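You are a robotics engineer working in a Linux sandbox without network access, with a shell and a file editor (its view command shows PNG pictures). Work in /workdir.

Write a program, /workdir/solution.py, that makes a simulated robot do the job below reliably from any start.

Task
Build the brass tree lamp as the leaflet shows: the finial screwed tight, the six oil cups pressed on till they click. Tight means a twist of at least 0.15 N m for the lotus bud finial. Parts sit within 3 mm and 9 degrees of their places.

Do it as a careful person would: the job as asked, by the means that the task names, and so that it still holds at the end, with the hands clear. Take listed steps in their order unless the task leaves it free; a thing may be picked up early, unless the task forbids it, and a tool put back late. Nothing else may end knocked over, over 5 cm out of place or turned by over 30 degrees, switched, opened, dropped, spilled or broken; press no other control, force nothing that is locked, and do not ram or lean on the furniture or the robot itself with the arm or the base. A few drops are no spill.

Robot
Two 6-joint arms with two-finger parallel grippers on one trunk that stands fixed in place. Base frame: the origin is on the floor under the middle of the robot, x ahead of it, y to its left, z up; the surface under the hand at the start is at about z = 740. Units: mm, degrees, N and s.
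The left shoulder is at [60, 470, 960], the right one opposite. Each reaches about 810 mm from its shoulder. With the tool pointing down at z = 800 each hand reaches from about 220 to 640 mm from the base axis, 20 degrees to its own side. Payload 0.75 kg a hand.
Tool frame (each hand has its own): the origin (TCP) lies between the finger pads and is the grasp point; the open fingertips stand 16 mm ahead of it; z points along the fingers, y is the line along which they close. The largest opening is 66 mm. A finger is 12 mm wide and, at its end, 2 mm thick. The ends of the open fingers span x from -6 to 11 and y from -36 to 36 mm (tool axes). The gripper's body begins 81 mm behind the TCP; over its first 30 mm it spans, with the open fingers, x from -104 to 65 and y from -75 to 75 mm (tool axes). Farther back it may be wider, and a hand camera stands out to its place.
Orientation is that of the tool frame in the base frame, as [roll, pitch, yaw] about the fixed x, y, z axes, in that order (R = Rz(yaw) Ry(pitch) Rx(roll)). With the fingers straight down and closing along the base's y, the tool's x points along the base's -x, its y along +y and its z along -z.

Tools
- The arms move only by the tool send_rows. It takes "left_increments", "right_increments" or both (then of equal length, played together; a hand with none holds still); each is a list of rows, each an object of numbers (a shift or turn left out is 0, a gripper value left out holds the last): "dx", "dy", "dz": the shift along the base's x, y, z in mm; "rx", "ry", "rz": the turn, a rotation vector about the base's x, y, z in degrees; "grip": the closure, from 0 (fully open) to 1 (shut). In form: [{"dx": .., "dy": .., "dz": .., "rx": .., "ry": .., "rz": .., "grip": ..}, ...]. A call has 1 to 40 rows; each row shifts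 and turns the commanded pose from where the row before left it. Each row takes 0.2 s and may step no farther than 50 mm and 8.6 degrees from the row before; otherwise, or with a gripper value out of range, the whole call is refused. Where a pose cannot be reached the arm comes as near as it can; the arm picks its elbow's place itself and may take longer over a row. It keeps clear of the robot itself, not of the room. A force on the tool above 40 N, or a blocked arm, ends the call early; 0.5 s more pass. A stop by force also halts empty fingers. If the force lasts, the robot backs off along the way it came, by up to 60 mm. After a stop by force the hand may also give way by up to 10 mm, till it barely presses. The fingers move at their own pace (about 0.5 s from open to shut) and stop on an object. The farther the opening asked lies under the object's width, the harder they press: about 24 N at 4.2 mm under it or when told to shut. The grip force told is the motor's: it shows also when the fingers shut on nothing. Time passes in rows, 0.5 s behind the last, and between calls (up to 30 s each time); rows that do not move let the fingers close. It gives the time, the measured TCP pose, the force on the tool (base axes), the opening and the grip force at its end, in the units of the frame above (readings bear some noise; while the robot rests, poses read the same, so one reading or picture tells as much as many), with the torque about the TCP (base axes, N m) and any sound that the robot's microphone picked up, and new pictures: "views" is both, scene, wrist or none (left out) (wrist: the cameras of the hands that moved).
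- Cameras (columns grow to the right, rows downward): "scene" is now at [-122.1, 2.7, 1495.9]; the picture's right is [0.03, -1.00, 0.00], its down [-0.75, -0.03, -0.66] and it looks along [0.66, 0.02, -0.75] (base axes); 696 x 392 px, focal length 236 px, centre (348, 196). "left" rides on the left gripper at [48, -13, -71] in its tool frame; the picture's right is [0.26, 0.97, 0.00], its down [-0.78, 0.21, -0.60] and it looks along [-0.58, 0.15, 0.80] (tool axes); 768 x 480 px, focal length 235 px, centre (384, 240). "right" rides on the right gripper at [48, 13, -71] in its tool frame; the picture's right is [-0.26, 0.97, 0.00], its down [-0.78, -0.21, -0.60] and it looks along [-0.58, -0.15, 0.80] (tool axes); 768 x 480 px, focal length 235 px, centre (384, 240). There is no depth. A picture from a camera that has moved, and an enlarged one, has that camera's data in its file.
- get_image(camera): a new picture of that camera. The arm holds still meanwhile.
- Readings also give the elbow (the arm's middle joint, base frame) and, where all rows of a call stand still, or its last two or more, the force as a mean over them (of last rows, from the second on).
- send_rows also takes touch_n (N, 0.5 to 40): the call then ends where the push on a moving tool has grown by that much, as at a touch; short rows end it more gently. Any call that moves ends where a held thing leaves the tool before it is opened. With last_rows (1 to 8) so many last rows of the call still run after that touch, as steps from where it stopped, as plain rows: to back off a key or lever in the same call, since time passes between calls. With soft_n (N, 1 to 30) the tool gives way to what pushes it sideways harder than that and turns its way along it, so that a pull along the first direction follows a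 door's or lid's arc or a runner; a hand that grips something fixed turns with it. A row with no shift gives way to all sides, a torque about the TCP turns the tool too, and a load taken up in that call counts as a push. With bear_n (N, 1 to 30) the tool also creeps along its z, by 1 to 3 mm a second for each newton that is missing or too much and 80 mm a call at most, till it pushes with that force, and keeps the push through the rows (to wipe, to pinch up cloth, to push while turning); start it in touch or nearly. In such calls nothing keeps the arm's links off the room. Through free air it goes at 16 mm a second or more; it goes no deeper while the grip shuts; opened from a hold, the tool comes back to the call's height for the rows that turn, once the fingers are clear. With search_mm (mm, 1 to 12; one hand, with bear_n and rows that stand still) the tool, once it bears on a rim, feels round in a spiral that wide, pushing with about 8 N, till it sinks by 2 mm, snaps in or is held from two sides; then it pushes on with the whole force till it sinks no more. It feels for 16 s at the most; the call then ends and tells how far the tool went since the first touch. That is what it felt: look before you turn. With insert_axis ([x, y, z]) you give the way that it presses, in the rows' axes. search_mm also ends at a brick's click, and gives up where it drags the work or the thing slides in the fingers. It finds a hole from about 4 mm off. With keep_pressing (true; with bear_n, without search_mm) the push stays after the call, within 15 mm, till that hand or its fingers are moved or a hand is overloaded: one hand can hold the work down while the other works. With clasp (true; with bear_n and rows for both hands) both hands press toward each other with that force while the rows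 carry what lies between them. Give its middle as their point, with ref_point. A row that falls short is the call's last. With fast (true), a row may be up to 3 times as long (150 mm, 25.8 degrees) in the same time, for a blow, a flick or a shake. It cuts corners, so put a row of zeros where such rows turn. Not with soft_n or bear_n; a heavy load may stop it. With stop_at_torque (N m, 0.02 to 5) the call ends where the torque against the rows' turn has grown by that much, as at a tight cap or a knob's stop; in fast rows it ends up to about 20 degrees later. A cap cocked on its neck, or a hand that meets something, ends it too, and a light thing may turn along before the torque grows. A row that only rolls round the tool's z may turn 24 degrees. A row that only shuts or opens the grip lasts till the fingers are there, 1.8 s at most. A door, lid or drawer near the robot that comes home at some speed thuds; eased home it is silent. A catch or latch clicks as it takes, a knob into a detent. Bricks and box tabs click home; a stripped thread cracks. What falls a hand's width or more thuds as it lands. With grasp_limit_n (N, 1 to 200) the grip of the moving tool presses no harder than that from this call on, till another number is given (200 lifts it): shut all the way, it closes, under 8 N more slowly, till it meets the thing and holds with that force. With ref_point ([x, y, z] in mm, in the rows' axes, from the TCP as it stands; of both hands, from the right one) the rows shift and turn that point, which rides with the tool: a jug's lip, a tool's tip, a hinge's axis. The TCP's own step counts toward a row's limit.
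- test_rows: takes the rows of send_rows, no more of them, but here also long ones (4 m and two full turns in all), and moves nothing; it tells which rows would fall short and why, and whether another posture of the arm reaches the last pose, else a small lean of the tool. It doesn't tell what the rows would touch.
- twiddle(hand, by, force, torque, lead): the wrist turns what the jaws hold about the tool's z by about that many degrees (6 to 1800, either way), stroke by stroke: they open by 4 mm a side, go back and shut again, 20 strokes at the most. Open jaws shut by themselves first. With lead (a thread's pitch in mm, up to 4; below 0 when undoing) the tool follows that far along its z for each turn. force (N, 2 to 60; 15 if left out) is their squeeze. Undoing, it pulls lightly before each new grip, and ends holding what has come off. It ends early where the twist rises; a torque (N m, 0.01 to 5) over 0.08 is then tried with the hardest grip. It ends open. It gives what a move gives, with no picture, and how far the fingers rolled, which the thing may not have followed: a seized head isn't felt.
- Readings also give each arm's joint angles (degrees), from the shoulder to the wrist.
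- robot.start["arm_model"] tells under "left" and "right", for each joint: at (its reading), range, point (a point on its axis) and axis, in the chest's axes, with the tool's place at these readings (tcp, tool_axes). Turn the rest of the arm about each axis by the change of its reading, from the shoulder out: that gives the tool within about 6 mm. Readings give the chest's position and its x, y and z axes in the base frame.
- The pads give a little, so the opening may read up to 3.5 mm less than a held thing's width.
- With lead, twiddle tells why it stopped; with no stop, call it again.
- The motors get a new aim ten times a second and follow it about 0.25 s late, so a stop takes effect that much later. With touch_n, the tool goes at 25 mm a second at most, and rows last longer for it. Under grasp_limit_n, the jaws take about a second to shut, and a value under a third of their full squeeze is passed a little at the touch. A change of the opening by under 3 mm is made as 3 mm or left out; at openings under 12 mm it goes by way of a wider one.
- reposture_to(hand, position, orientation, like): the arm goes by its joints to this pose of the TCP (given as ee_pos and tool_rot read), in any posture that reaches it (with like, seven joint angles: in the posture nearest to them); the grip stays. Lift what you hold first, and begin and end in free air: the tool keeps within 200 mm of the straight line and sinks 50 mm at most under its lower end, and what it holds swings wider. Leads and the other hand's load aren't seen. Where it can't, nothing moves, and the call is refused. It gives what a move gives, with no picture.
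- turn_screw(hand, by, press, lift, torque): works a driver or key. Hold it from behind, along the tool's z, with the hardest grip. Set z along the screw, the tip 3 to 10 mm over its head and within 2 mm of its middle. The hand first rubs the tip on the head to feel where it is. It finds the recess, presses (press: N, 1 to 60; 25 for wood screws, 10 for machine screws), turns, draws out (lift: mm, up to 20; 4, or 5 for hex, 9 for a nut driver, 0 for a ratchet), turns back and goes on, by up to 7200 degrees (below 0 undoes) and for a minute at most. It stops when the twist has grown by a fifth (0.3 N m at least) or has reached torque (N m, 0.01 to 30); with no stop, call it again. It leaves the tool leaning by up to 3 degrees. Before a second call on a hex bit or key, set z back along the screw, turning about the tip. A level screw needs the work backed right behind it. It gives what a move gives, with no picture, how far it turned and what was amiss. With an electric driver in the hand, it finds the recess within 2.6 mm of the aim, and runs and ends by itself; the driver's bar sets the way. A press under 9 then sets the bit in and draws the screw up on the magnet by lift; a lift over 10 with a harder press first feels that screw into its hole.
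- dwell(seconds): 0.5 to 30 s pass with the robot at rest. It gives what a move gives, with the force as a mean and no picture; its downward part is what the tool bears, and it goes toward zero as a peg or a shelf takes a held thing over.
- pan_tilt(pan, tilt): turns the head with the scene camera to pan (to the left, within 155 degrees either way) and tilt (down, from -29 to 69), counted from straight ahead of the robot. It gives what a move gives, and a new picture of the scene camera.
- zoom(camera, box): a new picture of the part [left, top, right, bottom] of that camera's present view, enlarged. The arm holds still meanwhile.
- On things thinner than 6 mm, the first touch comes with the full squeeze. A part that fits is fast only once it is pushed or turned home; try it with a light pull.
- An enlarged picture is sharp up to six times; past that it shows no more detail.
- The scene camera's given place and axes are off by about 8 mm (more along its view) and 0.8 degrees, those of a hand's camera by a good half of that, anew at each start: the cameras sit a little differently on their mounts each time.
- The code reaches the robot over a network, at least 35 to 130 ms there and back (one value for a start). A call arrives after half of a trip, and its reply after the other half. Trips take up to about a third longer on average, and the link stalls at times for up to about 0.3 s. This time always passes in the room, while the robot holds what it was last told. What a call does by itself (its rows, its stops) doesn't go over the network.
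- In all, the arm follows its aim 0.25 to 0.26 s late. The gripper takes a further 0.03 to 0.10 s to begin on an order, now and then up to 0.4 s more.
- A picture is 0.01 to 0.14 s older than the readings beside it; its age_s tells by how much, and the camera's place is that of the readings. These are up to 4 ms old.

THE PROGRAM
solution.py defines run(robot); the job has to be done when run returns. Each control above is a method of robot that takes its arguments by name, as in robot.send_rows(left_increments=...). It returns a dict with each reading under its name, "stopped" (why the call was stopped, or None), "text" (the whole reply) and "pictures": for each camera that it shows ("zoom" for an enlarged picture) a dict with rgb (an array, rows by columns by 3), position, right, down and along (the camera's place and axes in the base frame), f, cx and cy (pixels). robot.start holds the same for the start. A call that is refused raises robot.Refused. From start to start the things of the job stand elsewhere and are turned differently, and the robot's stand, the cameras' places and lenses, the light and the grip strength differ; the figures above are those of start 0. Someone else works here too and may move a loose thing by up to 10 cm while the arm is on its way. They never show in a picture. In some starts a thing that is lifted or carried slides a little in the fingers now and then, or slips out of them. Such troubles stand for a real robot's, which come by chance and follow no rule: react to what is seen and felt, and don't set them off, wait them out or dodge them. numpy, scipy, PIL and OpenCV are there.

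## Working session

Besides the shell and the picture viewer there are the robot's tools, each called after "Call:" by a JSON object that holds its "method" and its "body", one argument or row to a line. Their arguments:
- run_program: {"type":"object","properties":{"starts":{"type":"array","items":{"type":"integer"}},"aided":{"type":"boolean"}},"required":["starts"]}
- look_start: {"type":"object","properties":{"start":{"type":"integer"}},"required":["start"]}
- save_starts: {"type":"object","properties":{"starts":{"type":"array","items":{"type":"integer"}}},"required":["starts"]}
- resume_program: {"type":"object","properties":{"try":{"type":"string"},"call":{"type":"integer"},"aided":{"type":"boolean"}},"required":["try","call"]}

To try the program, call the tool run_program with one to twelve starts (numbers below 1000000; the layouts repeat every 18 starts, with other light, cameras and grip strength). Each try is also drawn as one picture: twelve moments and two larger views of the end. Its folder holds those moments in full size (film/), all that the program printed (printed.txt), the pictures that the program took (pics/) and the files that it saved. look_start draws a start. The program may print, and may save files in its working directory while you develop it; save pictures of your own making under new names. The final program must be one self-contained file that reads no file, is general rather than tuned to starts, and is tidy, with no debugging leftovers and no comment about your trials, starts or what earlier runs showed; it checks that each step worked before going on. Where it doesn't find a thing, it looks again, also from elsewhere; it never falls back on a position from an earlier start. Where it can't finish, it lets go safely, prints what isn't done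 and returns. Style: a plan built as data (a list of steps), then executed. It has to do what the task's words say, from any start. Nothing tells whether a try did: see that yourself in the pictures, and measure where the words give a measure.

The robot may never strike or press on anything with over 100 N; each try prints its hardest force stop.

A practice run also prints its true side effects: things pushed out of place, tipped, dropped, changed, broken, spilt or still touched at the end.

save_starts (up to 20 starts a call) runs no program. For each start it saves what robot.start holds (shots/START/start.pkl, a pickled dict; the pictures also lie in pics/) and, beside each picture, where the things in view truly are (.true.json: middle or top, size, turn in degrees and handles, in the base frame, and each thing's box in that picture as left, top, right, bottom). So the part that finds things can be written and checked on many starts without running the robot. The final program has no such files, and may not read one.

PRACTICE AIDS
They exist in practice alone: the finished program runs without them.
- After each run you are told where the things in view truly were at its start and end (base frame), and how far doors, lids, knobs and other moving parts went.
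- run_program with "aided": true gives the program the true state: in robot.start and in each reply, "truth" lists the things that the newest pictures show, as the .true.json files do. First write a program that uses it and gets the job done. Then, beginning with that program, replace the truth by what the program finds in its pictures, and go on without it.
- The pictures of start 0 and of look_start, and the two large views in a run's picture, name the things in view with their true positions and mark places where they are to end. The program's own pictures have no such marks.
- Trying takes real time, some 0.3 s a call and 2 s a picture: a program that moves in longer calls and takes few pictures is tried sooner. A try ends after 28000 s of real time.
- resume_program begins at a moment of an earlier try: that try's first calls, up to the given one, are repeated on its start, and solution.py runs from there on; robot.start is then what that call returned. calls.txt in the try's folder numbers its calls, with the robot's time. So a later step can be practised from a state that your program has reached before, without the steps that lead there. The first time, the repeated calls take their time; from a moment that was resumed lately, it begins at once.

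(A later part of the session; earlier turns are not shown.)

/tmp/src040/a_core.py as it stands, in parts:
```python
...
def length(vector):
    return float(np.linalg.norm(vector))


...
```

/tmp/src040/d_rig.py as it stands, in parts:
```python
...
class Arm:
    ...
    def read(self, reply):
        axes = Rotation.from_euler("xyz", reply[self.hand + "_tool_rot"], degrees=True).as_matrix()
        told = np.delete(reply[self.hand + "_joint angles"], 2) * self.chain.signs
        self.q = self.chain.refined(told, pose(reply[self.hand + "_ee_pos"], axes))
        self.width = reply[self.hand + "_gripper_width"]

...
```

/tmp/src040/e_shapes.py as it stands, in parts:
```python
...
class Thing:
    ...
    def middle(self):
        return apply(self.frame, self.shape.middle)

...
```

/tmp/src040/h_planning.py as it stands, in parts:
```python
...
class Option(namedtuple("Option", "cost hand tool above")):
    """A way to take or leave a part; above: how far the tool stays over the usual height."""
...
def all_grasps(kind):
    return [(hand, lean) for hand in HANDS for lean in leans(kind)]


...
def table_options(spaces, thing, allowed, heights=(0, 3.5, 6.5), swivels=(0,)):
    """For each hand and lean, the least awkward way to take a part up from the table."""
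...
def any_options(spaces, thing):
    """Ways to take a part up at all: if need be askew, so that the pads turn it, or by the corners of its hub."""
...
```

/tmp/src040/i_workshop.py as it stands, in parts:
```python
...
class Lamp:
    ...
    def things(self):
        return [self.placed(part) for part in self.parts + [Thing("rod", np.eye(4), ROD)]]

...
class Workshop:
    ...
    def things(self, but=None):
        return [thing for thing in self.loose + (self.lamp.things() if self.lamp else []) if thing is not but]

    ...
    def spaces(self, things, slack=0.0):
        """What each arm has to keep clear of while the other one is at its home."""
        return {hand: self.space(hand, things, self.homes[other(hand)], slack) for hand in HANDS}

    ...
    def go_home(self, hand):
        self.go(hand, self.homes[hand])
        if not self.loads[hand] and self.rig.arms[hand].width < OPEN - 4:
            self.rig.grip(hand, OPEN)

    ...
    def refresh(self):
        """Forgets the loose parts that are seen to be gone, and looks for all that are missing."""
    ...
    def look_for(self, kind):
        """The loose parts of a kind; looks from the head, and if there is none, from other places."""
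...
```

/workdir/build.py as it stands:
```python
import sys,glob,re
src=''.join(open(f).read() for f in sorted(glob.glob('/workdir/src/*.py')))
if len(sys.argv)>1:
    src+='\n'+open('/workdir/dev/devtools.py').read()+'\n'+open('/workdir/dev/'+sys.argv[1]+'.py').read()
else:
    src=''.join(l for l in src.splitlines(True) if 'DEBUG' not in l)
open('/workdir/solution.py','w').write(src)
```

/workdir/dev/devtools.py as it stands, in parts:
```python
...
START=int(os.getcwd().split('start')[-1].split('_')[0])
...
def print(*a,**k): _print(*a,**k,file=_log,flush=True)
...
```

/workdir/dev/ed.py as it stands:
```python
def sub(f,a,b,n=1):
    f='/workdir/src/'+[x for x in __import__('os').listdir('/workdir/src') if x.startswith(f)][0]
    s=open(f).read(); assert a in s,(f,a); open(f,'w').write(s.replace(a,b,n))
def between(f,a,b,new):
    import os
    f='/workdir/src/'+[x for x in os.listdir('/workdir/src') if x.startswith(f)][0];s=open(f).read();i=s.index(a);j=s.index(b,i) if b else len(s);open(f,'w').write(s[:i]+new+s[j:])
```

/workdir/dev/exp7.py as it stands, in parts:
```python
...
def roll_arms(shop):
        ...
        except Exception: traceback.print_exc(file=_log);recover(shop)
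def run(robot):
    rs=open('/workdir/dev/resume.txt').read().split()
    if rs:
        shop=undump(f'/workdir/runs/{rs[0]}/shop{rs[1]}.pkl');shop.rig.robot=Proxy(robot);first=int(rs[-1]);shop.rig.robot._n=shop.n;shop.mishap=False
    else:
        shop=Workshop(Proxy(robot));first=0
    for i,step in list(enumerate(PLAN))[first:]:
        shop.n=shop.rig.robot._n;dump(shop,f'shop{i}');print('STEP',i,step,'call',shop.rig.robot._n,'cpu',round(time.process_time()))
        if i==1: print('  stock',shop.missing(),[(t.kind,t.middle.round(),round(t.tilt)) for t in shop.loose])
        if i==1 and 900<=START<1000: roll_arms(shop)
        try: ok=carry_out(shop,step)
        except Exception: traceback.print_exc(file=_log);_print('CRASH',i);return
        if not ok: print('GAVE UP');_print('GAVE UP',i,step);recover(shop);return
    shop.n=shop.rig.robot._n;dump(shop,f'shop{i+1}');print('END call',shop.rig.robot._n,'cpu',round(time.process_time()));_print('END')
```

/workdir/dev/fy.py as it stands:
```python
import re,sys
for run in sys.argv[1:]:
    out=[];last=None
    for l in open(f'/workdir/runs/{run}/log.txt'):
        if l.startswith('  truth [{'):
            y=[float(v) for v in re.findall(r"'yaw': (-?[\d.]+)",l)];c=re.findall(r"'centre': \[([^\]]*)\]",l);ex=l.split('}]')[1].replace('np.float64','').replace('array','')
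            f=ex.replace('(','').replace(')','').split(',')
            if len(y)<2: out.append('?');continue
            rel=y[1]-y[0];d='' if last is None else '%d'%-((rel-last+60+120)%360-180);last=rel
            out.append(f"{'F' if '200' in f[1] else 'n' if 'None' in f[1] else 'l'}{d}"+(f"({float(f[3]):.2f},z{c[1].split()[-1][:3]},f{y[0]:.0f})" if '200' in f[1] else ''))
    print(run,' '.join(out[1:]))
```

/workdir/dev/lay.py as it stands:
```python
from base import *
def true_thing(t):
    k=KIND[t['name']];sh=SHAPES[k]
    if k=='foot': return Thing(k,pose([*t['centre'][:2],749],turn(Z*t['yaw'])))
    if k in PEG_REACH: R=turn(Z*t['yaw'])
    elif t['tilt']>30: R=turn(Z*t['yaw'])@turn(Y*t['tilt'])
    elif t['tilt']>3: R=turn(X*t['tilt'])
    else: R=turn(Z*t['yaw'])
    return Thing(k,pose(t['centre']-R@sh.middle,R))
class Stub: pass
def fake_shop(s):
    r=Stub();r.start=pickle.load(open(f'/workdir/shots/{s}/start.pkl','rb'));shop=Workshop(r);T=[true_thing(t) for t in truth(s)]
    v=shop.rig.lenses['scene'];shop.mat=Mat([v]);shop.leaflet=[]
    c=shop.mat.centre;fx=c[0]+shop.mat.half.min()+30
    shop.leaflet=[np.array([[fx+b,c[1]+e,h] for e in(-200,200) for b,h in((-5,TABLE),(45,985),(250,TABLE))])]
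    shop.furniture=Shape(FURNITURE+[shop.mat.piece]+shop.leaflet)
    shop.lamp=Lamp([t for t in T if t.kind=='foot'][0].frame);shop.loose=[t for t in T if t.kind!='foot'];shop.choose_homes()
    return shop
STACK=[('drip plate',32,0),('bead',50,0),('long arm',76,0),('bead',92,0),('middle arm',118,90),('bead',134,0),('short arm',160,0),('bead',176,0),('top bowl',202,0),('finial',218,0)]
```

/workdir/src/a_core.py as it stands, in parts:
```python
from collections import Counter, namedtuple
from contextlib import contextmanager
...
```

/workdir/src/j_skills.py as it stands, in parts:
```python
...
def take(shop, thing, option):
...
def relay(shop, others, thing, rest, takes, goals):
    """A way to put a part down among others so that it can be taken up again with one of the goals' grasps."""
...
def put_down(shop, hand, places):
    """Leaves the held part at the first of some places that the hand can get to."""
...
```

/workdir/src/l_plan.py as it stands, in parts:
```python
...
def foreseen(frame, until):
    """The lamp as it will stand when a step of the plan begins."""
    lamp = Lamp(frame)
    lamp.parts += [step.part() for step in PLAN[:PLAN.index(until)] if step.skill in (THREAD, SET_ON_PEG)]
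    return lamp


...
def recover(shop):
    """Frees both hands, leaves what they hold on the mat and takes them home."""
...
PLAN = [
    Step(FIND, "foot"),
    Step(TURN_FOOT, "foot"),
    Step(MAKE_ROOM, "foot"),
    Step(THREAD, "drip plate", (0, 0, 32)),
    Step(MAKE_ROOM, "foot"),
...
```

```bash
cd /workdir/dev; export OMP_NUM_THREADS=1; python3 - <<'E'
from ed import *
sub('a','from collections import Counter','''"""Builds the brass tree lamp.

The arms and cameras are first calibrated against each other on the table. Each part is then found by fitting
its shape to the pictures, and taken with a grasp that is planned to suit both where it lies and where it goes.
PLAN, at the end of this file, lists the steps; each one is checked, and tried again if it did not work.
"""
from collections import Counter''')
s=open('exp7.py').read()
s=s.replace('def run(robot):','''def flip_cups(shop):
    for n in range(2):
        try:
            cups=[t for t in shop.look_for('cup') if t.tilt<20]
            for t in sorted(cups,key=lambda t:-min(length(t.middle-o.middle) for o in shop.things(but=t))):
                others=shop.things(but=t);p=relay(shop,others,t,70,any_options(shop.spaces(others),t),{k:Option(0,k[0],None,0) for k in all_grasps('cup') if k[1]==100})
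                if p: break
            take(shop,t,p.take);put_down(shop,p.take.hand,[p.via]);shop.go_home(p.take.hand);t=shop.loose[-1]
            others=shop.things(but=t);takes=table_options(shop.spaces(others),t,[k for k in all_grasps('cup') if k[1] in(100,110)])
            p=relay(shop,others,t,150,takes,{k:Option(0,k[0],None,0) for k in all_grasps('cup') if k[1]==120})
            take(shop,t,p.take);put_down(shop,p.take.hand,[p.via]);shop.go_home(p.take.hand);shop.loose.pop();shop.refresh()
            print('  flipped',[(t.kind,t.middle.round(),round(t.tilt)) for t in shop.loose if t.kind=='cup'])
        except Exception: traceback.print_exc(file=_log);recover(shop)
def run(robot):''').replace('if i==1 and 900<=START<1000: roll_arms(shop)','if i==15 and 900<=START<1000: flip_cups(shop)')
open('exp7.py','w').write(s)
E
cd ..; python3 build.py exp7; cd dev; cat > t53.py <<'E'
from sim import *
for s in (901%18,910%18,904%18):
    shop=fake_shop(s);shop.lamp=foreseen(shop.lamp.frame,PLAN[15]);shop.loose=[t for t in shop.loose if t.kind=='cup']
    for t in shop.loose:
        others=shop.things(but=t);p=relay(shop,others,t,70,any_options(shop.spaces(others),t),{k:Option(0,k[0],None,0) for k in all_grasps('cup') if k[1]==100})
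        if p: break
    shop.loose.remove(t);t=p.via;shop.loose.append(t)
    others=shop.things(but=t);takes=table_options(shop.spaces(others),t,[k for k in all_grasps('cup') if k[1] in(100,110)])
    p=relay(shop,others,t,150,takes,{k:Option(0,k[0],None,0) for k in all_grasps('cup') if k[1]==120})
    print(s,t.middle,p and (p.cost,p.via.middle))
E
python3 t53.py; (python3 sim.py 0 1 2 3 4 5 6 7 8 > /tmp/a0 2>&1 & python3 sim.py 9 10 11 12 13 14 15 16 17 > /tmp/a1 2>&1; wait); grep -c FAIL /tmp/a0 /tmp/a1; wc -l /tmp/a0 /tmp/a1
```

```text
1 [370.   -65.   764.39] (np.float64(5.187769701642997), array([460.  , 340.  , 770.13]))
10 [ 385.   -170.    764.39] None
4 [385.   190.   764.39] (np.float64(5.687009448995239), array([490.  , 355.  , 770.13]))
Still running in the background as job /tmp/bash_jobs.1000/96a4eac0fa5e (pid 15447).
```

```bash
cat /tmp/bash_jobs.1000/96a4eac0fa5e/stdout; cut -c1-200 /tmp/a0 /tmp/a1 | head -20; cd /workdir; head -3 dev/exp7.py | cut -c1-60; tail -3 solution.py | cut -c1-80
```

```text
1 [370.   -65.   764.39] (np.float64(5.187769701642997), array([460.  , 340.  , 770.13]))
10 [ 385.   -170.    764.39] None
4 [385.   190.   764.39] (np.float64(5.687009448995239), array([490.  , 355.  , 770.13]))
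/tmp/a0:0
/tmp/a1:0
   9 /tmp/a0
   9 /tmp/a1
  18 total
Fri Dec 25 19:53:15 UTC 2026
0 80s turn0 ROOM[short arm,7.7] dr:r60 be:l60 lo:l45 be:l40 mi:l40 be:l40 sh:l0 be:l0 to:r0>l10 fi:l70 T:l14(2,4,z849,l35) cu:l10 cu:l0 cu:r50 cu:r50 cu:r0>l20
1 74s turn12 dr:r60 be:r60 lo:l45 be:l40 mi:l50 be:l40 sh:l50 be:l40 to:r0(9)>l35 fi:r80 T:l14(2,4,z849,l50) cu:l60 cu:l20 cu:r60 cu:r20 cu:r0>l20
2 76s turn12 ROOM[cup,4.9] dr:r60 be:l60 lo:l45 be:l40 mi:l50 be:l40 sh:l30 be:l40 to:r35 fi:r60 T:l14(2,4,z849,l35) cu:l70^ cu:r40>l20 cu:r40 cu:r10 cu:r40>l30
3 76s turn0 dr:r60 be:l60 lo:l45 be:l40 mi:l30 be:l40 sh:l20 be:l50 to:r35 fi:r90 T:l14(2,4,z849,l35) cu:r60 cu:l20 cu:r20 cu:l40 cu:r0>l20
4 70s turn12 dr:r60 be:l60 lo:l45 be:l40 mi:l40 be:l40 sh:l50 be:l40 to:r35 fi:r80 T:l14(2,4,z849,l35) cu:l60 cu:l20 cu:r30 cu:r40 cu:r100>l40
5 58s turn0 dr:r60 be:l60 lo:l0(9)>r45 be:l40 mi:l40 be:l40 sh:l10(9)>r40 be:l60 to:r35 fi:r80 T:l11(3,4,z849,l50) cu:r60 cu:l50 cu:r30 cu:r40^ cu:r40>l30
6 69s turn0 dr:r60 be:r40 lo:l0(9)>r45 be:l50 mi:l0>r30 be:l50 sh:l60 be:l60 to:r10 fi:r80 T:r14(2,4,z849,l35) cu:r60 cu:l60 cu:r10 cu:r20 cu:r60
7 89s turn0 dr:r60 be:l60 lo:l45 be:l40 mi:l40^ be:l40 sh:l0 be:l10 to:r35 fi:r80 T:l14(2,4,z849,l35) cu:l30 cu:l20 cu:r30 cu:r40 cu:r0>l20
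8 74s turn-12 dr:r60 be:l60 lo:l45 be:l40 mi:l30 be:l40 sh:l40 be:l40 to:r35 fi:r50 T:r14(2,4,z849,l35) cu:r60 cu:r0>l20 cu:r20 cu:r20 cu:r60^(10)>l20
9 76s turn0 dr:r60 be:r40 lo:r45 be:r40 mi:l0^(10)>r30 be:l50 sh:l60 be:l60 to:r0 fi:r120(9)>r80 T:r14(2,4,z849,l35) cu:r40 cu:l50 cu:r0 cu:r40 cu:r60
10 95s turn0 dr:r60 be:l60 lo:l40(9)>r40 be:l40 mi:l40 be:l40 sh:l20(12)>r40 be:l60 to:r20 fi:r80 T:r14(2,4,z849,l50) cu:r40 cu:r40>l60 cu:r10 cu:r40 cu:r30>l30
11 76s turn-12 dr:r60 be:r40 lo:l45 be:l40 mi:l30 be:l40 sh:l40 be:l40 to:r35 fi:r60 T:l14(2,4,z849,l50) cu:r60 cu:l20 cu:r20 cu:r40 cu:r40>l30
12 70s turn-12 dr:r60 be:l60 lo:l0(9)>r45 be:r40 mi:l10^(12)>r30 be:r40 sh:l60 be:l60 to:r20 fi:r80 T:r14(2,4,z849,l35) cu:r60 cu:r20 cu:r10 cu:r40 cu:r60>l30
13 81s turn0 dr:r60 be:l40 lo:l40 be:l40 mi:l20 be:l40 sh:l10 be:l40 to:r0>l10 fi:r90 T:l14(2,4,z849,l35) cu:l60 cu:l10 cu:r40 cu:r40 cu:r0>l20
14 74s turn0 dr:r60 be:r50 lo:r45 be:r40 mi:l10(9)>r30 be:r40 sh:l40>r10 be:l40>r0 to:r0 fi:r80 T:r14(2,4,z849,l50) cu:r40 cu:r10 cu:r10 cu:r40 cu:r40
15 64s turn-22 dr:r60 be:r60 lo:r45 be:l40 mi:l40 be:l40 sh:l20(10)>r40 be:l60 to:r35 fi:r80 T:l11(3,4,z849,l50) cu:r60 cu:r10>l60 cu:r20 cu:r40 cu:r0>l30
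16 128s turn0 dr:r60 be:l50 lo:l45 be:l40 mi:l30 be:l20 sh:l20 be:l10 to:r20 fi:r90 T:l14(2,4,z849,l35) cu:r60 cu:r0>l50 cu:r20 cu:r40 cu:r40>l60
17 66s turn-22 ROOM[short arm,None] dr:r60 DRAG ROOM[short arm,7.7] be:l60 lo:l0(9)>r45 be:l60 mi:l50 be:l60 sh:r30 be:l60 to:r35 fi:r80 T:r14(2,4,z849,l50) cu:r60 cu:l60 cu:r20 cu:r40 cu:r40>l40
TRUTH=1
_fin=fin
tell=fin=cupt=lambda *a,**k: print('   note',k.get('extra') 
        except Exception: traceback.print_exc(file=_log);_print('CRASH',i);retur
        if not ok: print('GAVE UP');_print('GAVE UP',i,step);recover(shop);retur
    shop.n=shop.rig.robot._n;dump(shop,f'shop{i+1}');print('END call',shop.rig.r
```

Call:
{"method": "run_program", "body": {
  "starts": [901,904,56,57,58,59,60,61,62,63],
  "aided": true
}}

```text
start 901: the program ran to its end; ended at 2084 s after 1494 calls; force stops 0; side effects: none; picture: runs/040_start901/film.png
truly, at the start (base frame, mm): tree lamp foot middle [518.0, 42.0, 864.0], turned -91.0 degrees; brass drip plate middle [574.0, -129.0, 758.0], turned -91.0 degrees; brass spacer bead middle [622.0, 380.0, 762.0], turned 164.0 degrees; long cross arm middle [500.0, 173.0, 761.0], turned -1.0 degrees; brass spacer bead middle [345.0, 118.0, 762.0], turned -172.0 degrees; middle cross arm middle [517.0, 242.0, 761.0], turned -1.0 degrees; brass spacer bead middle [470.0, 424.0, 762.0], turned -157.0 degrees; short cross arm middle [553.0, 312.0, 761.0], turned -1.0 degrees; brass spacer bead middle [377.0, 479.0, 753.0], turned 72.0 degrees; brass top bowl middle [393.0, -331.0, 757.0], turned -100.0 degrees; lotus bud finial middle [328.0, -134.0, 762.0], turned 69.0 degrees; brass oil cup middle [592.0, -338.0, 762.0], turned -172.0 degrees; brass oil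 cup middle [383.0, 19.0, 762.0], turned 147.0 degrees; brass oil cup middle [533.0, -263.0, 762.0], turned 156.0 degrees; brass oil cup middle [456.0, -231.0, 762.0], turned 151.0 degrees; brass oil cup middle [448.0, -88.0, 762.0], turned 74.0 degrees
truly, at the end (base frame, mm): tree lamp foot middle [521.0, 43.0, 864.0], turned -70.0 degrees; brass drip plate middle [521.0, 43.0, 790.0], turned -137.0 degrees; brass spacer bead middle [521.0, 43.0, 854.0], turned 86.0 degrees; long cross arm middle [521.0, 44.0, 837.0], turned -70.0 degrees; brass spacer bead middle [521.0, 43.0, 812.0], turned -44.0 degrees; middle cross arm middle [521.0, 43.0, 879.0], turned 19.0 degrees; brass spacer bead middle [521.0, 43.0, 896.0], turned -152.0 degrees; short cross arm middle [521.0, 44.0, 921.0], turned -72.0 degrees; brass spacer bead middle [521.0, 43.0, 938.0], turned 177.0 degrees; brass top bowl middle [521.0, 44.0, 959.0], turned -24.0 degrees; lotus bud finial middle [521.0, 43.0, 989.0], turned 151.0 degrees; brass oil cup middle [485.0, 141.0, 854.0], turned 123.0 degrees; brass oil cup middle [504.0, 97.0, 938.0], turned -49.0 degrees; brass oil cup middle [557.0, -54.0, 854.0], turned 151.0 degrees; brass oil cup middle [538.0, -10.0, 938.0], turned 168.0 degrees; brass oil cup middle [596.0, 70.0, 896.0], turned 23.0 degrees
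END

start 904: the program ran to its end; ended at 1818 s after 1308 calls; force stops 0; side effects: none; picture: runs/040_start904/film.png
truly, at the start (base frame, mm): tree lamp foot middle [478.0, 24.0, 864.0], turned -90.0 degrees; brass drip plate middle [537.0, -146.0, 758.0], turned -90.0 degrees; brass spacer bead middle [296.0, 193.0, 762.0], turned 26.0 degrees; long cross arm middle [459.0, 154.0, 761.0], turned 0.0 degrees; brass spacer bead middle [346.0, 232.0, 762.0], turned -58.0 degrees; middle cross arm middle [450.0, 402.0, 761.0], turned 82.0 degrees; brass spacer bead middle [277.0, 406.0, 753.0], turned -51.0 degrees; short cross arm middle [556.0, 299.0, 761.0], turned 175.0 degrees; brass spacer bead middle [394.0, 413.0, 762.0], turned 59.0 degrees; brass top bowl middle [488.0, -383.0, 753.0], turned 15.0 degrees; lotus bud finial middle [326.0, -210.0, 762.0], turned 136.0 degrees; brass oil cup middle [377.0, 59.0, 762.0], turned 91.0 degrees; brass oil cup middle [631.0, -313.0, 755.0], turned 84.0 degrees; brass oil cup middle [332.0, -354.0, 762.0], turned -150.0 degrees; brass oil cup middle [300.0, 41.0, 762.0], turned -67.0 degrees; brass oil cup middle [360.0, -28.0, 762.0], turned 176.0 degrees
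truly, at the end (base frame, mm): tree lamp foot middle [478.0, 19.0, 864.0], turned -106.0 degrees; brass drip plate middle [477.0, 19.0, 790.0], turned 28.0 degrees; brass spacer bead middle [477.0, 19.0, 854.0], turned 68.0 degrees; long cross arm middle [478.0, 19.0, 837.0], turned -106.0 degrees; brass spacer bead middle [478.0, 19.0, 812.0], turned -40.0 degrees; middle cross arm middle [478.0, 19.0, 879.0], turned 164.0 degrees; brass spacer bead middle [478.0, 19.0, 938.0], turned 30.0 degrees; short cross arm middle [477.0, 19.0, 921.0], turned 74.0 degrees; brass spacer bead middle [478.0, 18.0, 896.0], turned -68.0 degrees; brass top bowl middle [478.0, 18.0, 959.0], turned 158.0 degrees; lotus bud finial middle [478.0, 19.0, 990.0], turned -133.0 degrees; brass oil cup middle [555.0, -3.0, 896.0], turned 177.0 degrees; brass oil cup middle [401.0, 41.0, 896.0], turned 100.0 degrees; brass oil cup middle [449.0, -81.0, 854.0], turned -155.0 degrees; brass oil cup middle [462.0, -35.0, 938.0], turned -83.0 degrees; brass oil cup middle [493.0, 72.0, 938.0], turned 82.0 degrees
END

start 56: the program ran to its end; ended at 1560 s after 1098 calls; force stops 0; side effects: none; picture: runs/040_start56/film.png
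truly, at the start (base frame, mm): tree lamp foot middle [480.0, 15.0, 864.0], turned -90.0 degrees; brass drip plate middle [540.0, -155.0, 758.0], turned -90.0 degrees; brass spacer bead middle [355.0, 333.0, 762.0], turned -169.0 degrees; long cross arm middle [460.0, 145.0, 761.0], turned 0.0 degrees; brass spacer bead middle [406.0, 372.0, 762.0], turned 40.0 degrees; middle cross arm middle [305.0, 185.0, 761.0], turned -87.0 degrees; brass spacer bead middle [337.0, 432.0, 753.0], turned 10.0 degrees; short cross arm middle [497.0, 235.0, 761.0], turned 175.0 degrees; brass spacer bead middle [510.0, 351.0, 762.0], turned 141.0 degrees; brass top bowl middle [417.0, -390.0, 754.0], turned -8.0 degrees; lotus bud finial middle [411.0, -116.0, 762.0], turned 167.0 degrees; brass oil cup middle [315.0, -352.0, 762.0], turned 2.0 degrees; brass oil cup middle [466.0, -300.0, 762.0], turned -80.0 degrees; brass oil cup middle [635.0, -368.0, 755.0], turned -76.0 degrees; brass oil cup middle [399.0, -265.0, 762.0], turned -93.0 degrees; brass oil cup middle [302.0, -100.0, 762.0], turned -4.0 degrees
truly, at the end (base frame, mm): tree lamp foot middle [481.0, 15.0, 864.0], turned -105.0 degrees; brass drip plate middle [481.0, 14.0, 790.0], turned 179.0 degrees; brass spacer bead middle [481.0, 15.0, 854.0], turned 114.0 degrees; long cross arm middle [480.0, 15.0, 837.0], turned -103.0 degrees; brass spacer bead middle [480.0, 15.0, 896.0], turned -130.0 degrees; middle cross arm middle [480.0, 15.0, 879.0], turned 166.0 degrees; brass spacer bead middle [481.0, 15.0, 938.0], turned 98.0 degrees; short cross arm middle [481.0, 15.0, 921.0], turned 74.0 degrees; brass spacer bead middle [480.0, 15.0, 812.0], turned 142.0 degrees; brass top bowl middle [480.0,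 15.0, 958.0], turned 126.0 degrees; lotus bud finial middle [481.0, 15.0, 989.0], turned 88.0 degrees; brass oil cup middle [456.0, -86.0, 854.0], turned -98.0 degrees; brass oil cup middle [403.0, 34.0, 896.0], turned -42.0 degrees; brass oil cup middle [504.0, 116.0, 854.0], turned -164.0 degrees; brass oil cup middle [466.0, -39.0, 938.0], turned 1.0 degrees; brass oil cup middle [496.0, 69.0, 938.0], turned -13.0 degrees
END

start 57: the program ran to its end; ended at 1620 s after 1088 calls; force stops 0; side effects: none; picture: runs/040_start57/film.png
truly, at the start (base frame, mm): tree lamp foot middle [460.0, 28.0, 864.0], turned -91.0 degrees; brass drip plate middle [516.0, -144.0, 758.0], turned -91.0 degrees; brass spacer bead middle [349.0, 454.0, 752.0], turned -5.0 degrees; long cross arm middle [442.0, 158.0, 761.0], turned -1.0 degrees; brass spacer bead middle [423.0, 388.0, 762.0], turned 170.0 degrees; middle cross arm middle [459.0, 228.0, 761.0], turned -1.0 degrees; brass spacer bead middle [579.0, 345.0, 762.0], turned -32.0 degrees; short cross arm middle [495.0, 297.0, 761.0], turned -1.0 degrees; brass spacer bead middle [277.0, 310.0, 762.0], turned -83.0 degrees; brass top bowl middle [530.0, -305.0, 757.0], turned 99.0 degrees; lotus bud finial middle [311.0, -316.0, 762.0], turned 174.0 degrees; brass oil cup middle [342.0, 92.0, 762.0], turned -18.0 degrees; brass oil cup middle [368.0, -253.0, 762.0], turned -13.0 degrees; brass oil cup middle [320.0, -46.0, 762.0], turned 123.0 degrees; brass oil cup middle [316.0, 211.0, 762.0], turned 150.0 degrees; brass oil cup middle [418.0, -100.0, 762.0], turned 102.0 degrees
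truly, at the end (base frame, mm): tree lamp foot middle [460.0, 26.0, 864.0], turned -91.0 degrees; brass drip plate middle [460.0, 26.0, 790.0], turned -176.0 degrees; brass spacer bead middle [460.0, 26.0, 938.0], turned 156.0 degrees; long cross arm middle [460.0, 26.0, 837.0], turned -92.0 degrees; brass spacer bead middle [460.0, 25.0, 896.0], turned 1.0 degrees; middle cross arm middle [460.0, 26.0, 879.0], turned -1.0 degrees; brass spacer bead middle [460.0, 26.0, 854.0], turned -32.0 degrees; short cross arm middle [460.0, 26.0, 921.0], turned 88.0 degrees; brass spacer bead middle [460.0, 26.0, 812.0], turned 74.0 degrees; brass top bowl middle [460.0, 26.0, 959.0], turned -168.0 degrees; lotus bud finial middle [460.0, 26.0, 990.0], turned 132.0 degrees; brass oil cup middle [462.0, 82.0, 938.0], turned -4.0 degrees; brass oil cup middle [464.0, 130.0, 855.0], turned 61.0 degrees; brass oil cup middle [458.0, -30.0, 938.0], turned 174.0 degrees; brass oil cup middle [380.0, 28.0, 896.0], turned 78.0 degrees; brass oil cup middle [540.0, 24.0, 896.0], turned 92.0 degrees
END

start 58: the program ran to its end; ended at 1643 s after 1134 calls; force stops 0; side effects: none; picture: runs/040_start58/film.png
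truly, at the start (base frame, mm): tree lamp foot middle [478.0, 24.0, 864.0], turned -90.0 degrees; brass drip plate middle [537.0, -147.0, 758.0], turned -90.0 degrees; brass spacer bead middle [296.0, 193.0, 762.0], turned 26.0 degrees; long cross arm middle [459.0, 154.0, 761.0], turned 0.0 degrees; brass spacer bead middle [346.0, 232.0, 762.0], turned -58.0 degrees; middle cross arm middle [450.0, 402.0, 761.0], turned 82.0 degrees; brass spacer bead middle [277.0, 406.0, 753.0], turned -51.0 degrees; short cross arm middle [556.0, 298.0, 761.0], turned 175.0 degrees; brass spacer bead middle [394.0, 413.0, 762.0], turned 59.0 degrees; brass top bowl middle [488.0, -383.0, 753.0], turned 15.0 degrees; lotus bud finial middle [326.0, -210.0, 762.0], turned 136.0 degrees; brass oil cup middle [377.0, 59.0, 762.0], turned 90.0 degrees; brass oil cup middle [631.0, -313.0, 755.0], turned 84.0 degrees; brass oil cup middle [331.0, -354.0, 762.0], turned -150.0 degrees; brass oil cup middle [300.0, 41.0, 762.0], turned -67.0 degrees; brass oil cup middle [360.0, -28.0, 762.0], turned 176.0 degrees
truly, at the end (base frame, mm): tree lamp foot middle [486.0, 19.0, 864.0], turned -112.0 degrees; brass drip plate middle [486.0, 18.0, 790.0], turned 25.0 degrees; brass spacer bead middle [485.0, 20.0, 854.0], turned 156.0 degrees; long cross arm middle [486.0, 19.0, 837.0], turned -112.0 degrees; brass spacer bead middle [487.0, 19.0, 812.0], turned -47.0 degrees; middle cross arm middle [486.0, 19.0, 879.0], turned 158.0 degrees; brass spacer bead middle [486.0, 19.0, 938.0], turned 18.0 degrees; short cross arm middle [486.0, 19.0, 921.0], turned 67.0 degrees; brass spacer bead middle [486.0, 20.0, 896.0], turned -62.0 degrees; brass top bowl middle [485.0, 19.0, 959.0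], turned 153.0 degrees; lotus bud finial middle [486.0, 19.0, 990.0], turned -159.0 degrees; brass oil cup middle [560.0, -11.0, 896.0], turned -180.0 degrees; brass oil cup middle [525.0, 115.0, 854.0], turned -15.0 degrees; brass oil cup middle [447.0, -77.0, 854.0], turned -178.0 degrees; brass oil cup middle [412.0, 49.0, 896.0], turned -154.0 degrees; brass oil cup middle [507.0, 70.0, 938.0], turned 106.0 degrees
END

start 59: the program ran to its end; ended at 1755 s after 1298 calls; force stops 0; side effects: none; picture: runs/040_start59/film.png
truly, at the start (base frame, mm): tree lamp foot middle [529.0, 3.0, 864.0], turned -111.0 degrees; brass drip plate middle [590.0, -155.0, 758.0], turned -90.0 degrees; brass spacer bead middle [579.0, 367.0, 762.0], turned 76.0 degrees; long cross arm middle [510.0, 145.0, 761.0], turned 0.0 degrees; brass spacer bead middle [454.0, 306.0, 762.0], turned -139.0 degrees; middle cross arm middle [525.0, 215.0, 761.0], turned 0.0 degrees; brass spacer bead middle [497.0, 360.0, 762.0], turned -101.0 degrees; short cross arm middle [605.0, 294.0, 761.0], turned 179.0 degrees; brass spacer bead middle [349.0, 269.0, 762.0], turned 77.0 degrees; brass top bowl middle [584.0, -285.0, 757.0], turned 18.0 degrees; lotus bud finial middle [584.0, -368.0, 762.0], turned -72.0 degrees; brass oil cup middle [416.0, -393.0, 755.0], turned 0.0 degrees; brass oil cup middle [466.0, -262.0, 762.0], turned 42.0 degrees; brass oil cup middle [473.0, -402.0, 754.0], turned -101.0 degrees; brass oil cup middle [468.0, -189.0, 762.0], turned -30.0 degrees; brass oil cup middle [389.0, -17.0, 762.0], turned -154.0 degrees
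truly, at the end (base frame, mm): tree lamp foot middle [531.0, 3.0, 864.0], turned -113.0 degrees; brass drip plate middle [531.0, 3.0, 790.0], turned 11.0 degrees; brass spacer bead middle [531.0, 3.0, 938.0], turned 133.0 degrees; long cross arm middle [531.0, 3.0, 837.0], turned 68.0 degrees; brass spacer bead middle [531.0, 3.0, 812.0], turned -169.0 degrees; middle cross arm middle [531.0, 3.0, 879.0], turned -23.0 degrees; brass spacer bead middle [531.0, 3.0, 896.0], turned 149.0 degrees; short cross arm middle [531.0, 3.0, 921.0], turned 67.0 degrees; brass spacer bead middle [531.0, 3.0, 854.0], turned 122.0 degrees; brass top bowl middle [530.0, 3.0, 959.0], turned 104.0 degrees; lotus bud finial middle [531.0, 3.0, 990.0], turned 69.0 degrees; brass oil cup middle [492.0, -94.0, 854.0], turned 130.0 degrees; brass oil cup middle [457.0, 34.0, 896.0], turned -27.0 degrees; brass oil cup middle [570.0, 99.0, 854.0], turned -44.0 degrees; brass oil cup middle [605.0, -28.0, 896.0], turned 66.0 degrees; brass oil cup middle [553.0, 55.0, 938.0], turned 115.0 degrees
END

start 60: the program ran to its end; ended at 1661 s after 1171 calls; force stops 0; side effects: none; picture: runs/040_start60/film.png
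truly, at the start (base frame, mm): tree lamp foot middle [478.0, -70.0, 864.0], turned -90.0 degrees; brass drip plate middle [542.0, -215.0, 758.0], turned -10.0 degrees; brass spacer bead middle [549.0, 292.0, 762.0], turned 92.0 degrees; long cross arm middle [457.0, 60.0, 761.0], turned 0.0 degrees; brass spacer bead middle [487.0, 246.0, 762.0], turned -109.0 degrees; middle cross arm middle [471.0, 130.0, 761.0], turned 0.0 degrees; brass spacer bead middle [362.0, 216.0, 762.0], turned -73.0 degrees; short cross arm middle [506.0, 200.0, 761.0], turned 0.0 degrees; brass spacer bead middle [318.0, 20.0, 762.0], turned -1.0 degrees; brass top bowl middle [473.0, -476.0, 753.0], turned -3.0 degrees; lotus bud finial middle [344.0, -339.0, 762.0], turned 4.0 degrees; brass oil cup middle [304.0, 92.0, 762.0], turned -17.0 degrees; brass oil cup middle [397.0, -242.0, 762.0], turned 141.0 degrees; brass oil cup middle [409.0, -370.0, 762.0], turned 29.0 degrees; brass oil cup middle [323.0, -276.0, 762.0], turned -3.0 degrees; brass oil cup middle [325.0, -92.0, 762.0], turned 135.0 degrees
truly, at the end (base frame, mm): tree lamp foot middle [478.0, -70.0, 864.0], turned -91.0 degrees; brass drip plate middle [478.0, -71.0, 790.0], turned -131.0 degrees; brass spacer bead middle [478.0, -70.0, 938.0], turned -59.0 degrees; long cross arm middle [478.0, -70.0, 837.0], turned -92.0 degrees; brass spacer bead middle [478.0, -70.0, 896.0], turned -51.0 degrees; middle cross arm middle [478.0, -70.0, 879.0], turned 178.0 degrees; brass spacer bead middle [479.0, -70.0, 854.0], turned -175.0 degrees; short cross arm middle [479.0, -70.0, 921.0], turned -92.0 degrees; brass spacer bead middle [479.0, -69.0, 812.0], turned -85.0 degrees; brass top bowl middle [478.0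, -70.0, 959.0], turned 141.0 degrees; lotus bud finial middle [478.0, -70.0, 990.0], turned -36.0 degrees; brass oil cup middle [481.0, -14.0, 938.0], turned -57.0 degrees; brass oil cup middle [476.0, -126.0, 938.0], turned -163.0 degrees; brass oil cup middle [482.0, 34.0, 854.0], turned -78.0 degrees; brass oil cup middle [398.0, -67.0, 896.0], turned 133.0 degrees; brass oil cup middle [558.0, -73.0, 896.0], turned 122.0 degrees
END

start 61: the program ran to its end; ended at 1740 s after 1213 calls; force stops 0; side effects: none; picture: runs/040_start61/film.png
truly, at the start (base frame, mm): tree lamp foot middle [376.0, 115.0, 864.0], turned 108.0 degrees; brass drip plate middle [522.0, -52.0, 758.0], turned 102.0 degrees; brass spacer bead middle [349.0, 342.0, 762.0], turned 126.0 degrees; long cross arm middle [456.0, 237.0, 761.0], turned 0.0 degrees; brass spacer bead middle [459.0, 318.0, 762.0], turned -107.0 degrees; middle cross arm middle [375.0, 515.0, 756.0], turned -152.0 degrees; brass spacer bead middle [311.0, 284.0, 762.0], turned 141.0 degrees; short cross arm middle [528.0, 397.0, 761.0], turned -145.0 degrees; brass spacer bead middle [289.0, 412.0, 762.0], turned -1.0 degrees; brass top bowl middle [549.0, -192.0, 757.0], turned -90.0 degrees; lotus bud finial middle [297.0, -242.0, 762.0], turned -57.0 degrees; brass oil cup middle [357.0, -220.0, 762.0], turned -59.0 degrees; brass oil cup middle [370.0, -101.0, 762.0], turned 50.0 degrees; brass oil cup middle [467.0, -169.0, 762.0], turned 75.0 degrees; brass oil cup middle [296.0, -96.0, 762.0], turned -90.0 degrees; brass oil cup middle [556.0, -280.0, 762.0], turned -111.0 degrees
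truly, at the end (base frame, mm): tree lamp foot middle [376.0, 117.0, 864.0], turned 107.0 degrees; brass drip plate middle [375.0, 117.0, 790.0], turned 130.0 degrees; brass spacer bead middle [376.0, 116.0, 896.0], turned -170.0 degrees; long cross arm middle [376.0, 117.0, 837.0], turned -72.0 degrees; brass spacer bead middle [376.0, 117.0, 854.0], turned -162.0 degrees; middle cross arm middle [376.0, 117.0, 879.0], turned 18.0 degrees; brass spacer bead middle [376.0, 117.0, 812.0], turned -80.0 degrees; short cross arm middle [376.0, 117.0, 921.0], turned 107.0 degrees; brass spacer bead middle [377.0, 117.0, 938.0], turned -33.0 degrees; brass top bowl middle [376.0, 116.0, 959.0], turned -3.0 degrees; lotus bud finial middle [376.0, 117.0, 990.0], turned 115.0 degrees; brass oil cup middle [344.0, 216.0, 854.0], turned -78.0 degrees; brass oil cup middle [359.0, 170.0, 938.0], turned 13.0 degrees; brass oil cup middle [299.0, 93.0, 896.0], turned 117.0 degrees; brass oil cup middle [392.0, 63.0, 938.0], turned -131.0 degrees; brass oil cup middle [407.0, 17.0, 854.0], turned -67.0 degrees
END

start 62: the program ran to its end; ended at 1816 s after 1271 calls; force stops 0; side effects: none; picture: runs/040_start62/film.png
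truly, at the start (base frame, mm): tree lamp foot middle [473.0, 13.0, 864.0], turned -90.0 degrees; brass drip plate middle [549.0, -177.0, 758.0], turned -176.0 degrees; brass spacer bead middle [361.0, 434.0, 753.0], turned 23.0 degrees; long cross arm middle [332.0, 39.0, 761.0], turned -114.0 degrees; brass spacer bead middle [335.0, 244.0, 762.0], turned -172.0 degrees; middle cross arm middle [467.0, 213.0, 761.0], turned 0.0 degrees; brass spacer bead middle [457.0, 369.0, 762.0], turned 61.0 degrees; short cross arm middle [502.0, 283.0, 761.0], turned 0.0 degrees; brass spacer bead middle [301.0, 376.0, 762.0], turned 146.0 degrees; brass top bowl middle [465.0, -386.0, 755.0], turned -179.0 degrees; lotus bud finial middle [291.0, -188.0, 762.0], turned -90.0 degrees; brass oil cup middle [487.0, -312.0, 762.0], turned 166.0 degrees; brass oil cup middle [417.0, -205.0, 762.0], turned 11.0 degrees; brass oil cup middle [358.0, -173.0, 762.0], turned -179.0 degrees; brass oil cup middle [341.0, -118.0, 762.0], turned -90.0 degrees; brass oil cup middle [358.0, -393.0, 755.0], turned 169.0 degrees
truly, at the end (base frame, mm): tree lamp foot middle [470.0, 19.0, 864.0], turned -106.0 degrees; brass drip plate middle [470.0, 19.0, 790.0], turned 110.0 degrees; brass spacer bead middle [470.0, 19.0, 938.0], turned 96.0 degrees; long cross arm middle [470.0, 19.0, 837.0], turned -106.0 degrees; brass spacer bead middle [471.0, 19.0, 812.0], turned -129.0 degrees; middle cross arm middle [470.0, 18.0, 879.0], turned -16.0 degrees; brass spacer bead middle [470.0, 19.0, 854.0], turned -23.0 degrees; short cross arm middle [470.0, 19.0, 921.0], turned -106.0 degrees; brass spacer bead middle [469.0, 18.0, 896.0], turned -20.0 degrees; brass top bowl middle [470.0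, 18.0, 959.0], turned 130.0 degrees; lotus bud finial middle [470.0, 19.0, 990.0], turned 162.0 degrees; brass oil cup middle [393.0, 40.0, 896.0], turned -158.0 degrees; brass oil cup middle [454.0, -35.0, 938.0], turned 7.0 degrees; brass oil cup middle [486.0, 73.0, 938.0], turned 109.0 degrees; brass oil cup middle [547.0, -3.0, 896.0], turned 57.0 degrees; brass oil cup middle [441.0, -81.0, 854.0], turned -61.0 degrees
END

start 63: the program ran to its end; ended at 1741 s after 1216 calls; force stops 0; side effects: none; picture: runs/040_start63/film.png
truly, at the start (base frame, mm): tree lamp foot middle [431.0, -126.0, 864.0], turned 81.0 degrees; brass drip plate middle [528.0, -279.0, 758.0], turned -92.0 degrees; brass spacer bead middle [592.0, 208.0, 762.0], turned 81.0 degrees; long cross arm middle [474.0, 31.0, 761.0], turned -157.0 degrees; brass spacer bead middle [297.0, -11.0, 762.0], turned -77.0 degrees; middle cross arm middle [410.0, 300.0, 757.0], turned 27.0 degrees; brass spacer bead middle [347.0, 202.0, 762.0], turned -95.0 degrees; short cross arm middle [510.0, 162.0, 761.0], turned -2.0 degrees; brass spacer bead middle [305.0, 85.0, 762.0], turned -9.0 degrees; brass top bowl middle [506.0, -505.0, 755.0], turned -69.0 degrees; lotus bud finial middle [616.0, -425.0, 752.0], turned 15.0 degrees; brass oil cup middle [333.0, -437.0, 762.0], turned 90.0 degrees; brass oil cup middle [414.0, -246.0, 762.0], turned 69.0 degrees; brass oil cup middle [323.0, -97.0, 762.0], turned 106.0 degrees; brass oil cup middle [284.0, -336.0, 762.0], turned 13.0 degrees; brass oil cup middle [589.0, -483.0, 762.0], turned 159.0 degrees
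truly, at the end (base frame, mm): tree lamp foot middle [432.0, -127.0, 864.0], turned 80.0 degrees; brass drip plate middle [431.0, -126.0, 790.0], turned -50.0 degrees; brass spacer bead middle [431.0, -127.0, 938.0], turned 56.0 degrees; long cross arm middle [432.0, -127.0, 837.0], turned -100.0 degrees; brass spacer bead middle [432.0, -126.0, 812.0], turned 3.0 degrees; middle cross arm middle [432.0, -126.0, 879.0], turned -11.0 degrees; brass spacer bead middle [432.0, -126.0, 896.0], turned -124.0 degrees; short cross arm middle [431.0, -126.0, 921.0], turned -100.0 degrees; brass spacer bead middle [431.0, -127.0, 854.0], turned -110.0 degrees; brass top bowl middle [432.0, -126.0, 959.0], turned 30.0 degrees; lotus bud finial middle [432.0, -127.0, 990.0], turned -116.0 degrees; brass oil cup middle [449.0, -24.0, 854.0], turned -122.0 degrees; brass oil cup middle [510.0, -141.0, 896.0], turned 39.0 degrees; brass oil cup middle [441.0, -71.0, 938.0], turned 103.0 degrees; brass oil cup middle [353.0, -112.0, 896.0], turned 118.0 degrees; brass oil cup middle [414.0, -229.0, 854.0], turned -141.0 degrees
END
```

```bash
cd /workdir; grep "^Trouble\|^While\|^GAVE\|^CRASH\|  twists\|  drag\|  room\|  turn\|flipped\|^Traceback" runs/040*/log.txt | cut -c10-260; python3 dev/fy.py 040_start{901,904,56,57,58,59,60,61,62,63} | sed 's/l[0-9-]* l[0-9-]* l[0-9-]* l[0-9-]* l[0-9-]* l[0-9-]* l[0-9-]* l[0-9-]* l[0-9-]*//' | cut -c1-330
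```

```text
start56/log.txt:  turn -12
start56/log.txt:  twists 0.02 [0.22 0.34 0.36 0.27 0.22]
start57/log.txt:  turn 0
start57/log.txt:  twists 0.0 [0.22 0.14 0.18 0.24 0.32]
start58/log.txt:  turn -12
start58/log.txt:  twists 0.02 [0.29 0.27 0.15 0.19 0.28]
start59/log.txt:  turn 0
start59/log.txt:  twists 0.06 [0.08 0.2  0.18 0.18 0.2  0.16 0.2  0.18 0.2  0.24]
start59/log.txt:Trouble (set a cup on its peg at (0, 79.5, 134)): stopped in row 5 (right hand): the held thing left the tool; the commanded pose is now the measured one
start59/log.txt:Traceback (most recent call last):
start60/log.txt:  turn 0
start60/log.txt:Trouble (put the finial on the rod at (0, 0, 224)): the finial is not where it was
start60/log.txt:Traceback (most recent call last):
start60/log.txt:  twists 0.02 [0.22 0.25 0.28 0.22 0.21]
start61/log.txt:  turn 0
start61/log.txt:  twists 0.02 [0.16 0.1  0.16 0.2  0.1  0.04 0.06 0.18 0.16 0.12 0.2  0.16 0.16 0.2 ]
start61/log.txt:Trouble (set a cup on its peg at (-103.5, 0, 92)): stopped in row 4 (right hand): the held thing left the tool; the commanded pose is now the measured one
start61/log.txt:Traceback (most recent call last):
start62/log.txt:  turn -12
start62/log.txt:  twists 0.01 [0.12 0.15 0.18 0.16 0.15 0.17 0.17 0.26 0.23]
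start62/log.txt:Trouble (set a cup on its peg at (0, -79.5, 134)): stopped in row 6 (right hand): the held thing left the tool; the commanded pose is now the measured one
start62/log.txt:Traceback (most recent call last):
start62/log.txt:Trouble (set a cup on its peg at (55.5, 0, 176)): stopped in row 19 (right hand): the held thing left the tool; the commanded pose is now the measured one
start62/log.txt:Traceback (most recent call last):
start62/log.txt:Trouble (set a cup on its peg at (55.5, 0, 176)): the cup is not where it was
start62/log.txt:Traceback (most recent call last):
start63/log.txt:  turn 0
start63/log.txt:Trouble (put the bead on the rod at (0, 0, 134)): the bead is not where it was
start63/log.txt:Traceback (most recent call last):
start63/log.txt:Trouble (put the bead on the rod at (0, 0, 134)): what was taken for a bead looks different from close by
start63/log.txt:Traceback (most recent call last):
start63/log.txt:  twists 0.03 [0.15 0.15 0.2  0.23 0.21]
start901/log.txt:  turn 22
start901/log.txt:Trouble (put the top bowl on the rod at (0, 0, 202)): what was taken for a top bowl looks different from close by
start901/log.txt:Traceback (most recent call last):
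start901/log.txt:  twists 0.02 [0.   0.08 0.12 0.14 0.12 0.16 0.14 0.16 0.2  0.16 0.22 0.2  0.16 0.06]
start901/log.txt:  flipped [('cup', array([ 601., -338.,  762.]), 1), ('cup', array([ 543., -263.,  761.]), 0), ('cup', array([ 466., -233.,  763.]), 0), ('cup', array([456., -88., 763.]), 0), ('cup', array([ 391., -192.,  764.]), 0), ('cup', array([4
start901/log.txt:  flipped [('cup', array([ 543., -263.,  761.]), 0), ('cup', array([ 466., -233.,  763.]), 0), ('cup', array([456., -88., 763.]), 0), ('cup', array([ 391., -192.,  764.]), 0), ('cup', array([405., -36., 765.]), 71), ('cup', array([508
start901/log.txt:Trouble (set a cup on its peg at (55.5, 0, 176)): what was taken for a cup looks different from close by
start901/log.txt:Traceback (most recent call last):
start901/log.txt:Trouble (set a cup on its peg at (55.5, 0, 176)): what was taken for a cup looks different from close by
start901/log.txt:Traceback (most recent call last):
start904/log.txt:  turn -12
start904/log.txt:  twists 0.03 [0.11 0.08 0.21 0.2  0.16]
start904/log.txt:  flipped [('cup', array([ 628., -309.,  755.]), 69), ('cup', array([371.,  61., 764.]), 0), ('cup', array([296.,  41., 762.]), 7), ('cup', array([ 346., -101.,  763.]), 0), ('cup', array([362., -23., 765.]), 66), ('cup', array([ 355.
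start904/log.txt:  flipped [('cup', array([ 628., -309.,  755.]), 69), ('cup', array([371.,  61., 764.]), 0), ('cup', array([296.,  41., 762.]), 7), ('cup', array([362., -23., 765.]), 66), ('cup', array([ 355., -266.,  765.]), 70), ('cup', array([506.
start904/log.txt:Trouble (set a cup on its peg at (0, -79.5, 134)): what was taken for a cup looks different from close by
start904/log.txt:Traceback (most recent call last):
start904/log.txt:Trouble (set a cup on its peg at (0, 79.5, 134)): what was taken for a cup looks different from close by
start904/log.txt:Traceback (most recent call last):
start904/log.txt:Trouble (set a cup on its peg at (0, 79.5, 134)): what was taken for a cup looks different from close by
start904/log.txt:Traceback (most recent call last):
040_start901  l91 l89 l91 l66 n0 n0 F34(0.03,z990,f-68) F30(0.10,z990,f-68) F15(0.15,z990,f-68) F16(0.16,z990,f-69) F1(0.14,z990,f-69) F2(0.18,z990,f-69) F2(0.16,z990,f-69) F1(0.18,z990,f-69) F1(0.22,z990,f-69) F2(0.19,z990,f-69) F1(0.24,z990,f-69) F1(0.22,z990,f-70) F1(0.18,z989,f-70) F0(0.09,z989,f-70)
040_start904  l90 l89 l91 l65 n0 n0 F37(0.14,z990,f-105) F31(0.11,z990,f-105) F12(0.24,z990,f-105) F1(0.23,z990,f-105) F1(0.19,z990,f-105)
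040_start56  l92 l94 l71 l13 n0 n0 F40(0.23,z990,f-103) F37(0.36,z990,f-104) F14(0.38,z989,f-104) F7(0.29,z989,f-104) F0(0.23,z989,f-105)
040_start57  l90 l90 l89 l45 n0 n0 F38(0.23,z990,f-91) F7(0.14,z990,f-91) F4(0.18,z990,f-91) F1(0.24,z990,f-91) F3(0.32,z990,f-91)
040_start58  l100 l91 l60 l23 n0 n0 F40(0.31,z990,f-108) F19(0.29,z990,f-108) F2(0.17,z990,f-108) F3(0.21,z990,f-110) F9(0.30,z990,f-112)
040_start59  l70 l73 l74 l76 l64 l28 l3 n0 n0 F23(0.15,z990,f-112) F24(0.26,z990,f-112) F2(0.24,z990,f-113) F0(0.24,z990,f-113) F13(0.26,z990,f-113) F3(0.22,z990,f-113) F13(0.26,z990,f-113) F0(0.24,z990,f-113) F2(0.27,z990,f-113) F1(0.31,z990,f-113)
040_start60  l89 l91 l89 l82 n0 n0 F38(0.24,z990,f-90) F4(0.27,z990,f-90) F2(0.30,z990,f-90) F3(0.24,z990,f-90) F2(0.23,z990,f-90)
040_start61  l90 l91 l88 l80 n0 n0 F44(0.18,z990,f108) F10(0.11,z990,f108) F3(0.17,z990,f108) F6(0.21,z990,f108) F7(0.12,z990,f106) F4(0.06,z990,f106) F0(0.08,z990,f106) F3(0.19,z990,f107) F3(0.18,z990,f106) F0(0.14,z990,f106) F0(0.22,z990,f106) F1(0.18,z990,f106) F0(0.18,z990,f106) F1(0.21,z990,f106)
040_start62  l91 l90 l79 l80 n0 n0 F33(0.13,z990,f-104) F28(0.16,z990,f-105) F13(0.19,z990,f-106) F6(0.17,z990,f-106) F6(0.16,z990,f-107) F3(0.18,z990,f-107) F4(0.18,z990,f-106) F2(0.27,z990,f-106) F2(0.24,z990,f-106)
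040_start63  l86 l92 l90 l79 n0 n0 F36(0.18,z990,f80) F20(0.18,z990,f80) F3(0.23,z990,f80) F2(0.26,z990,f80) F24(0.24,z990,f80)
```

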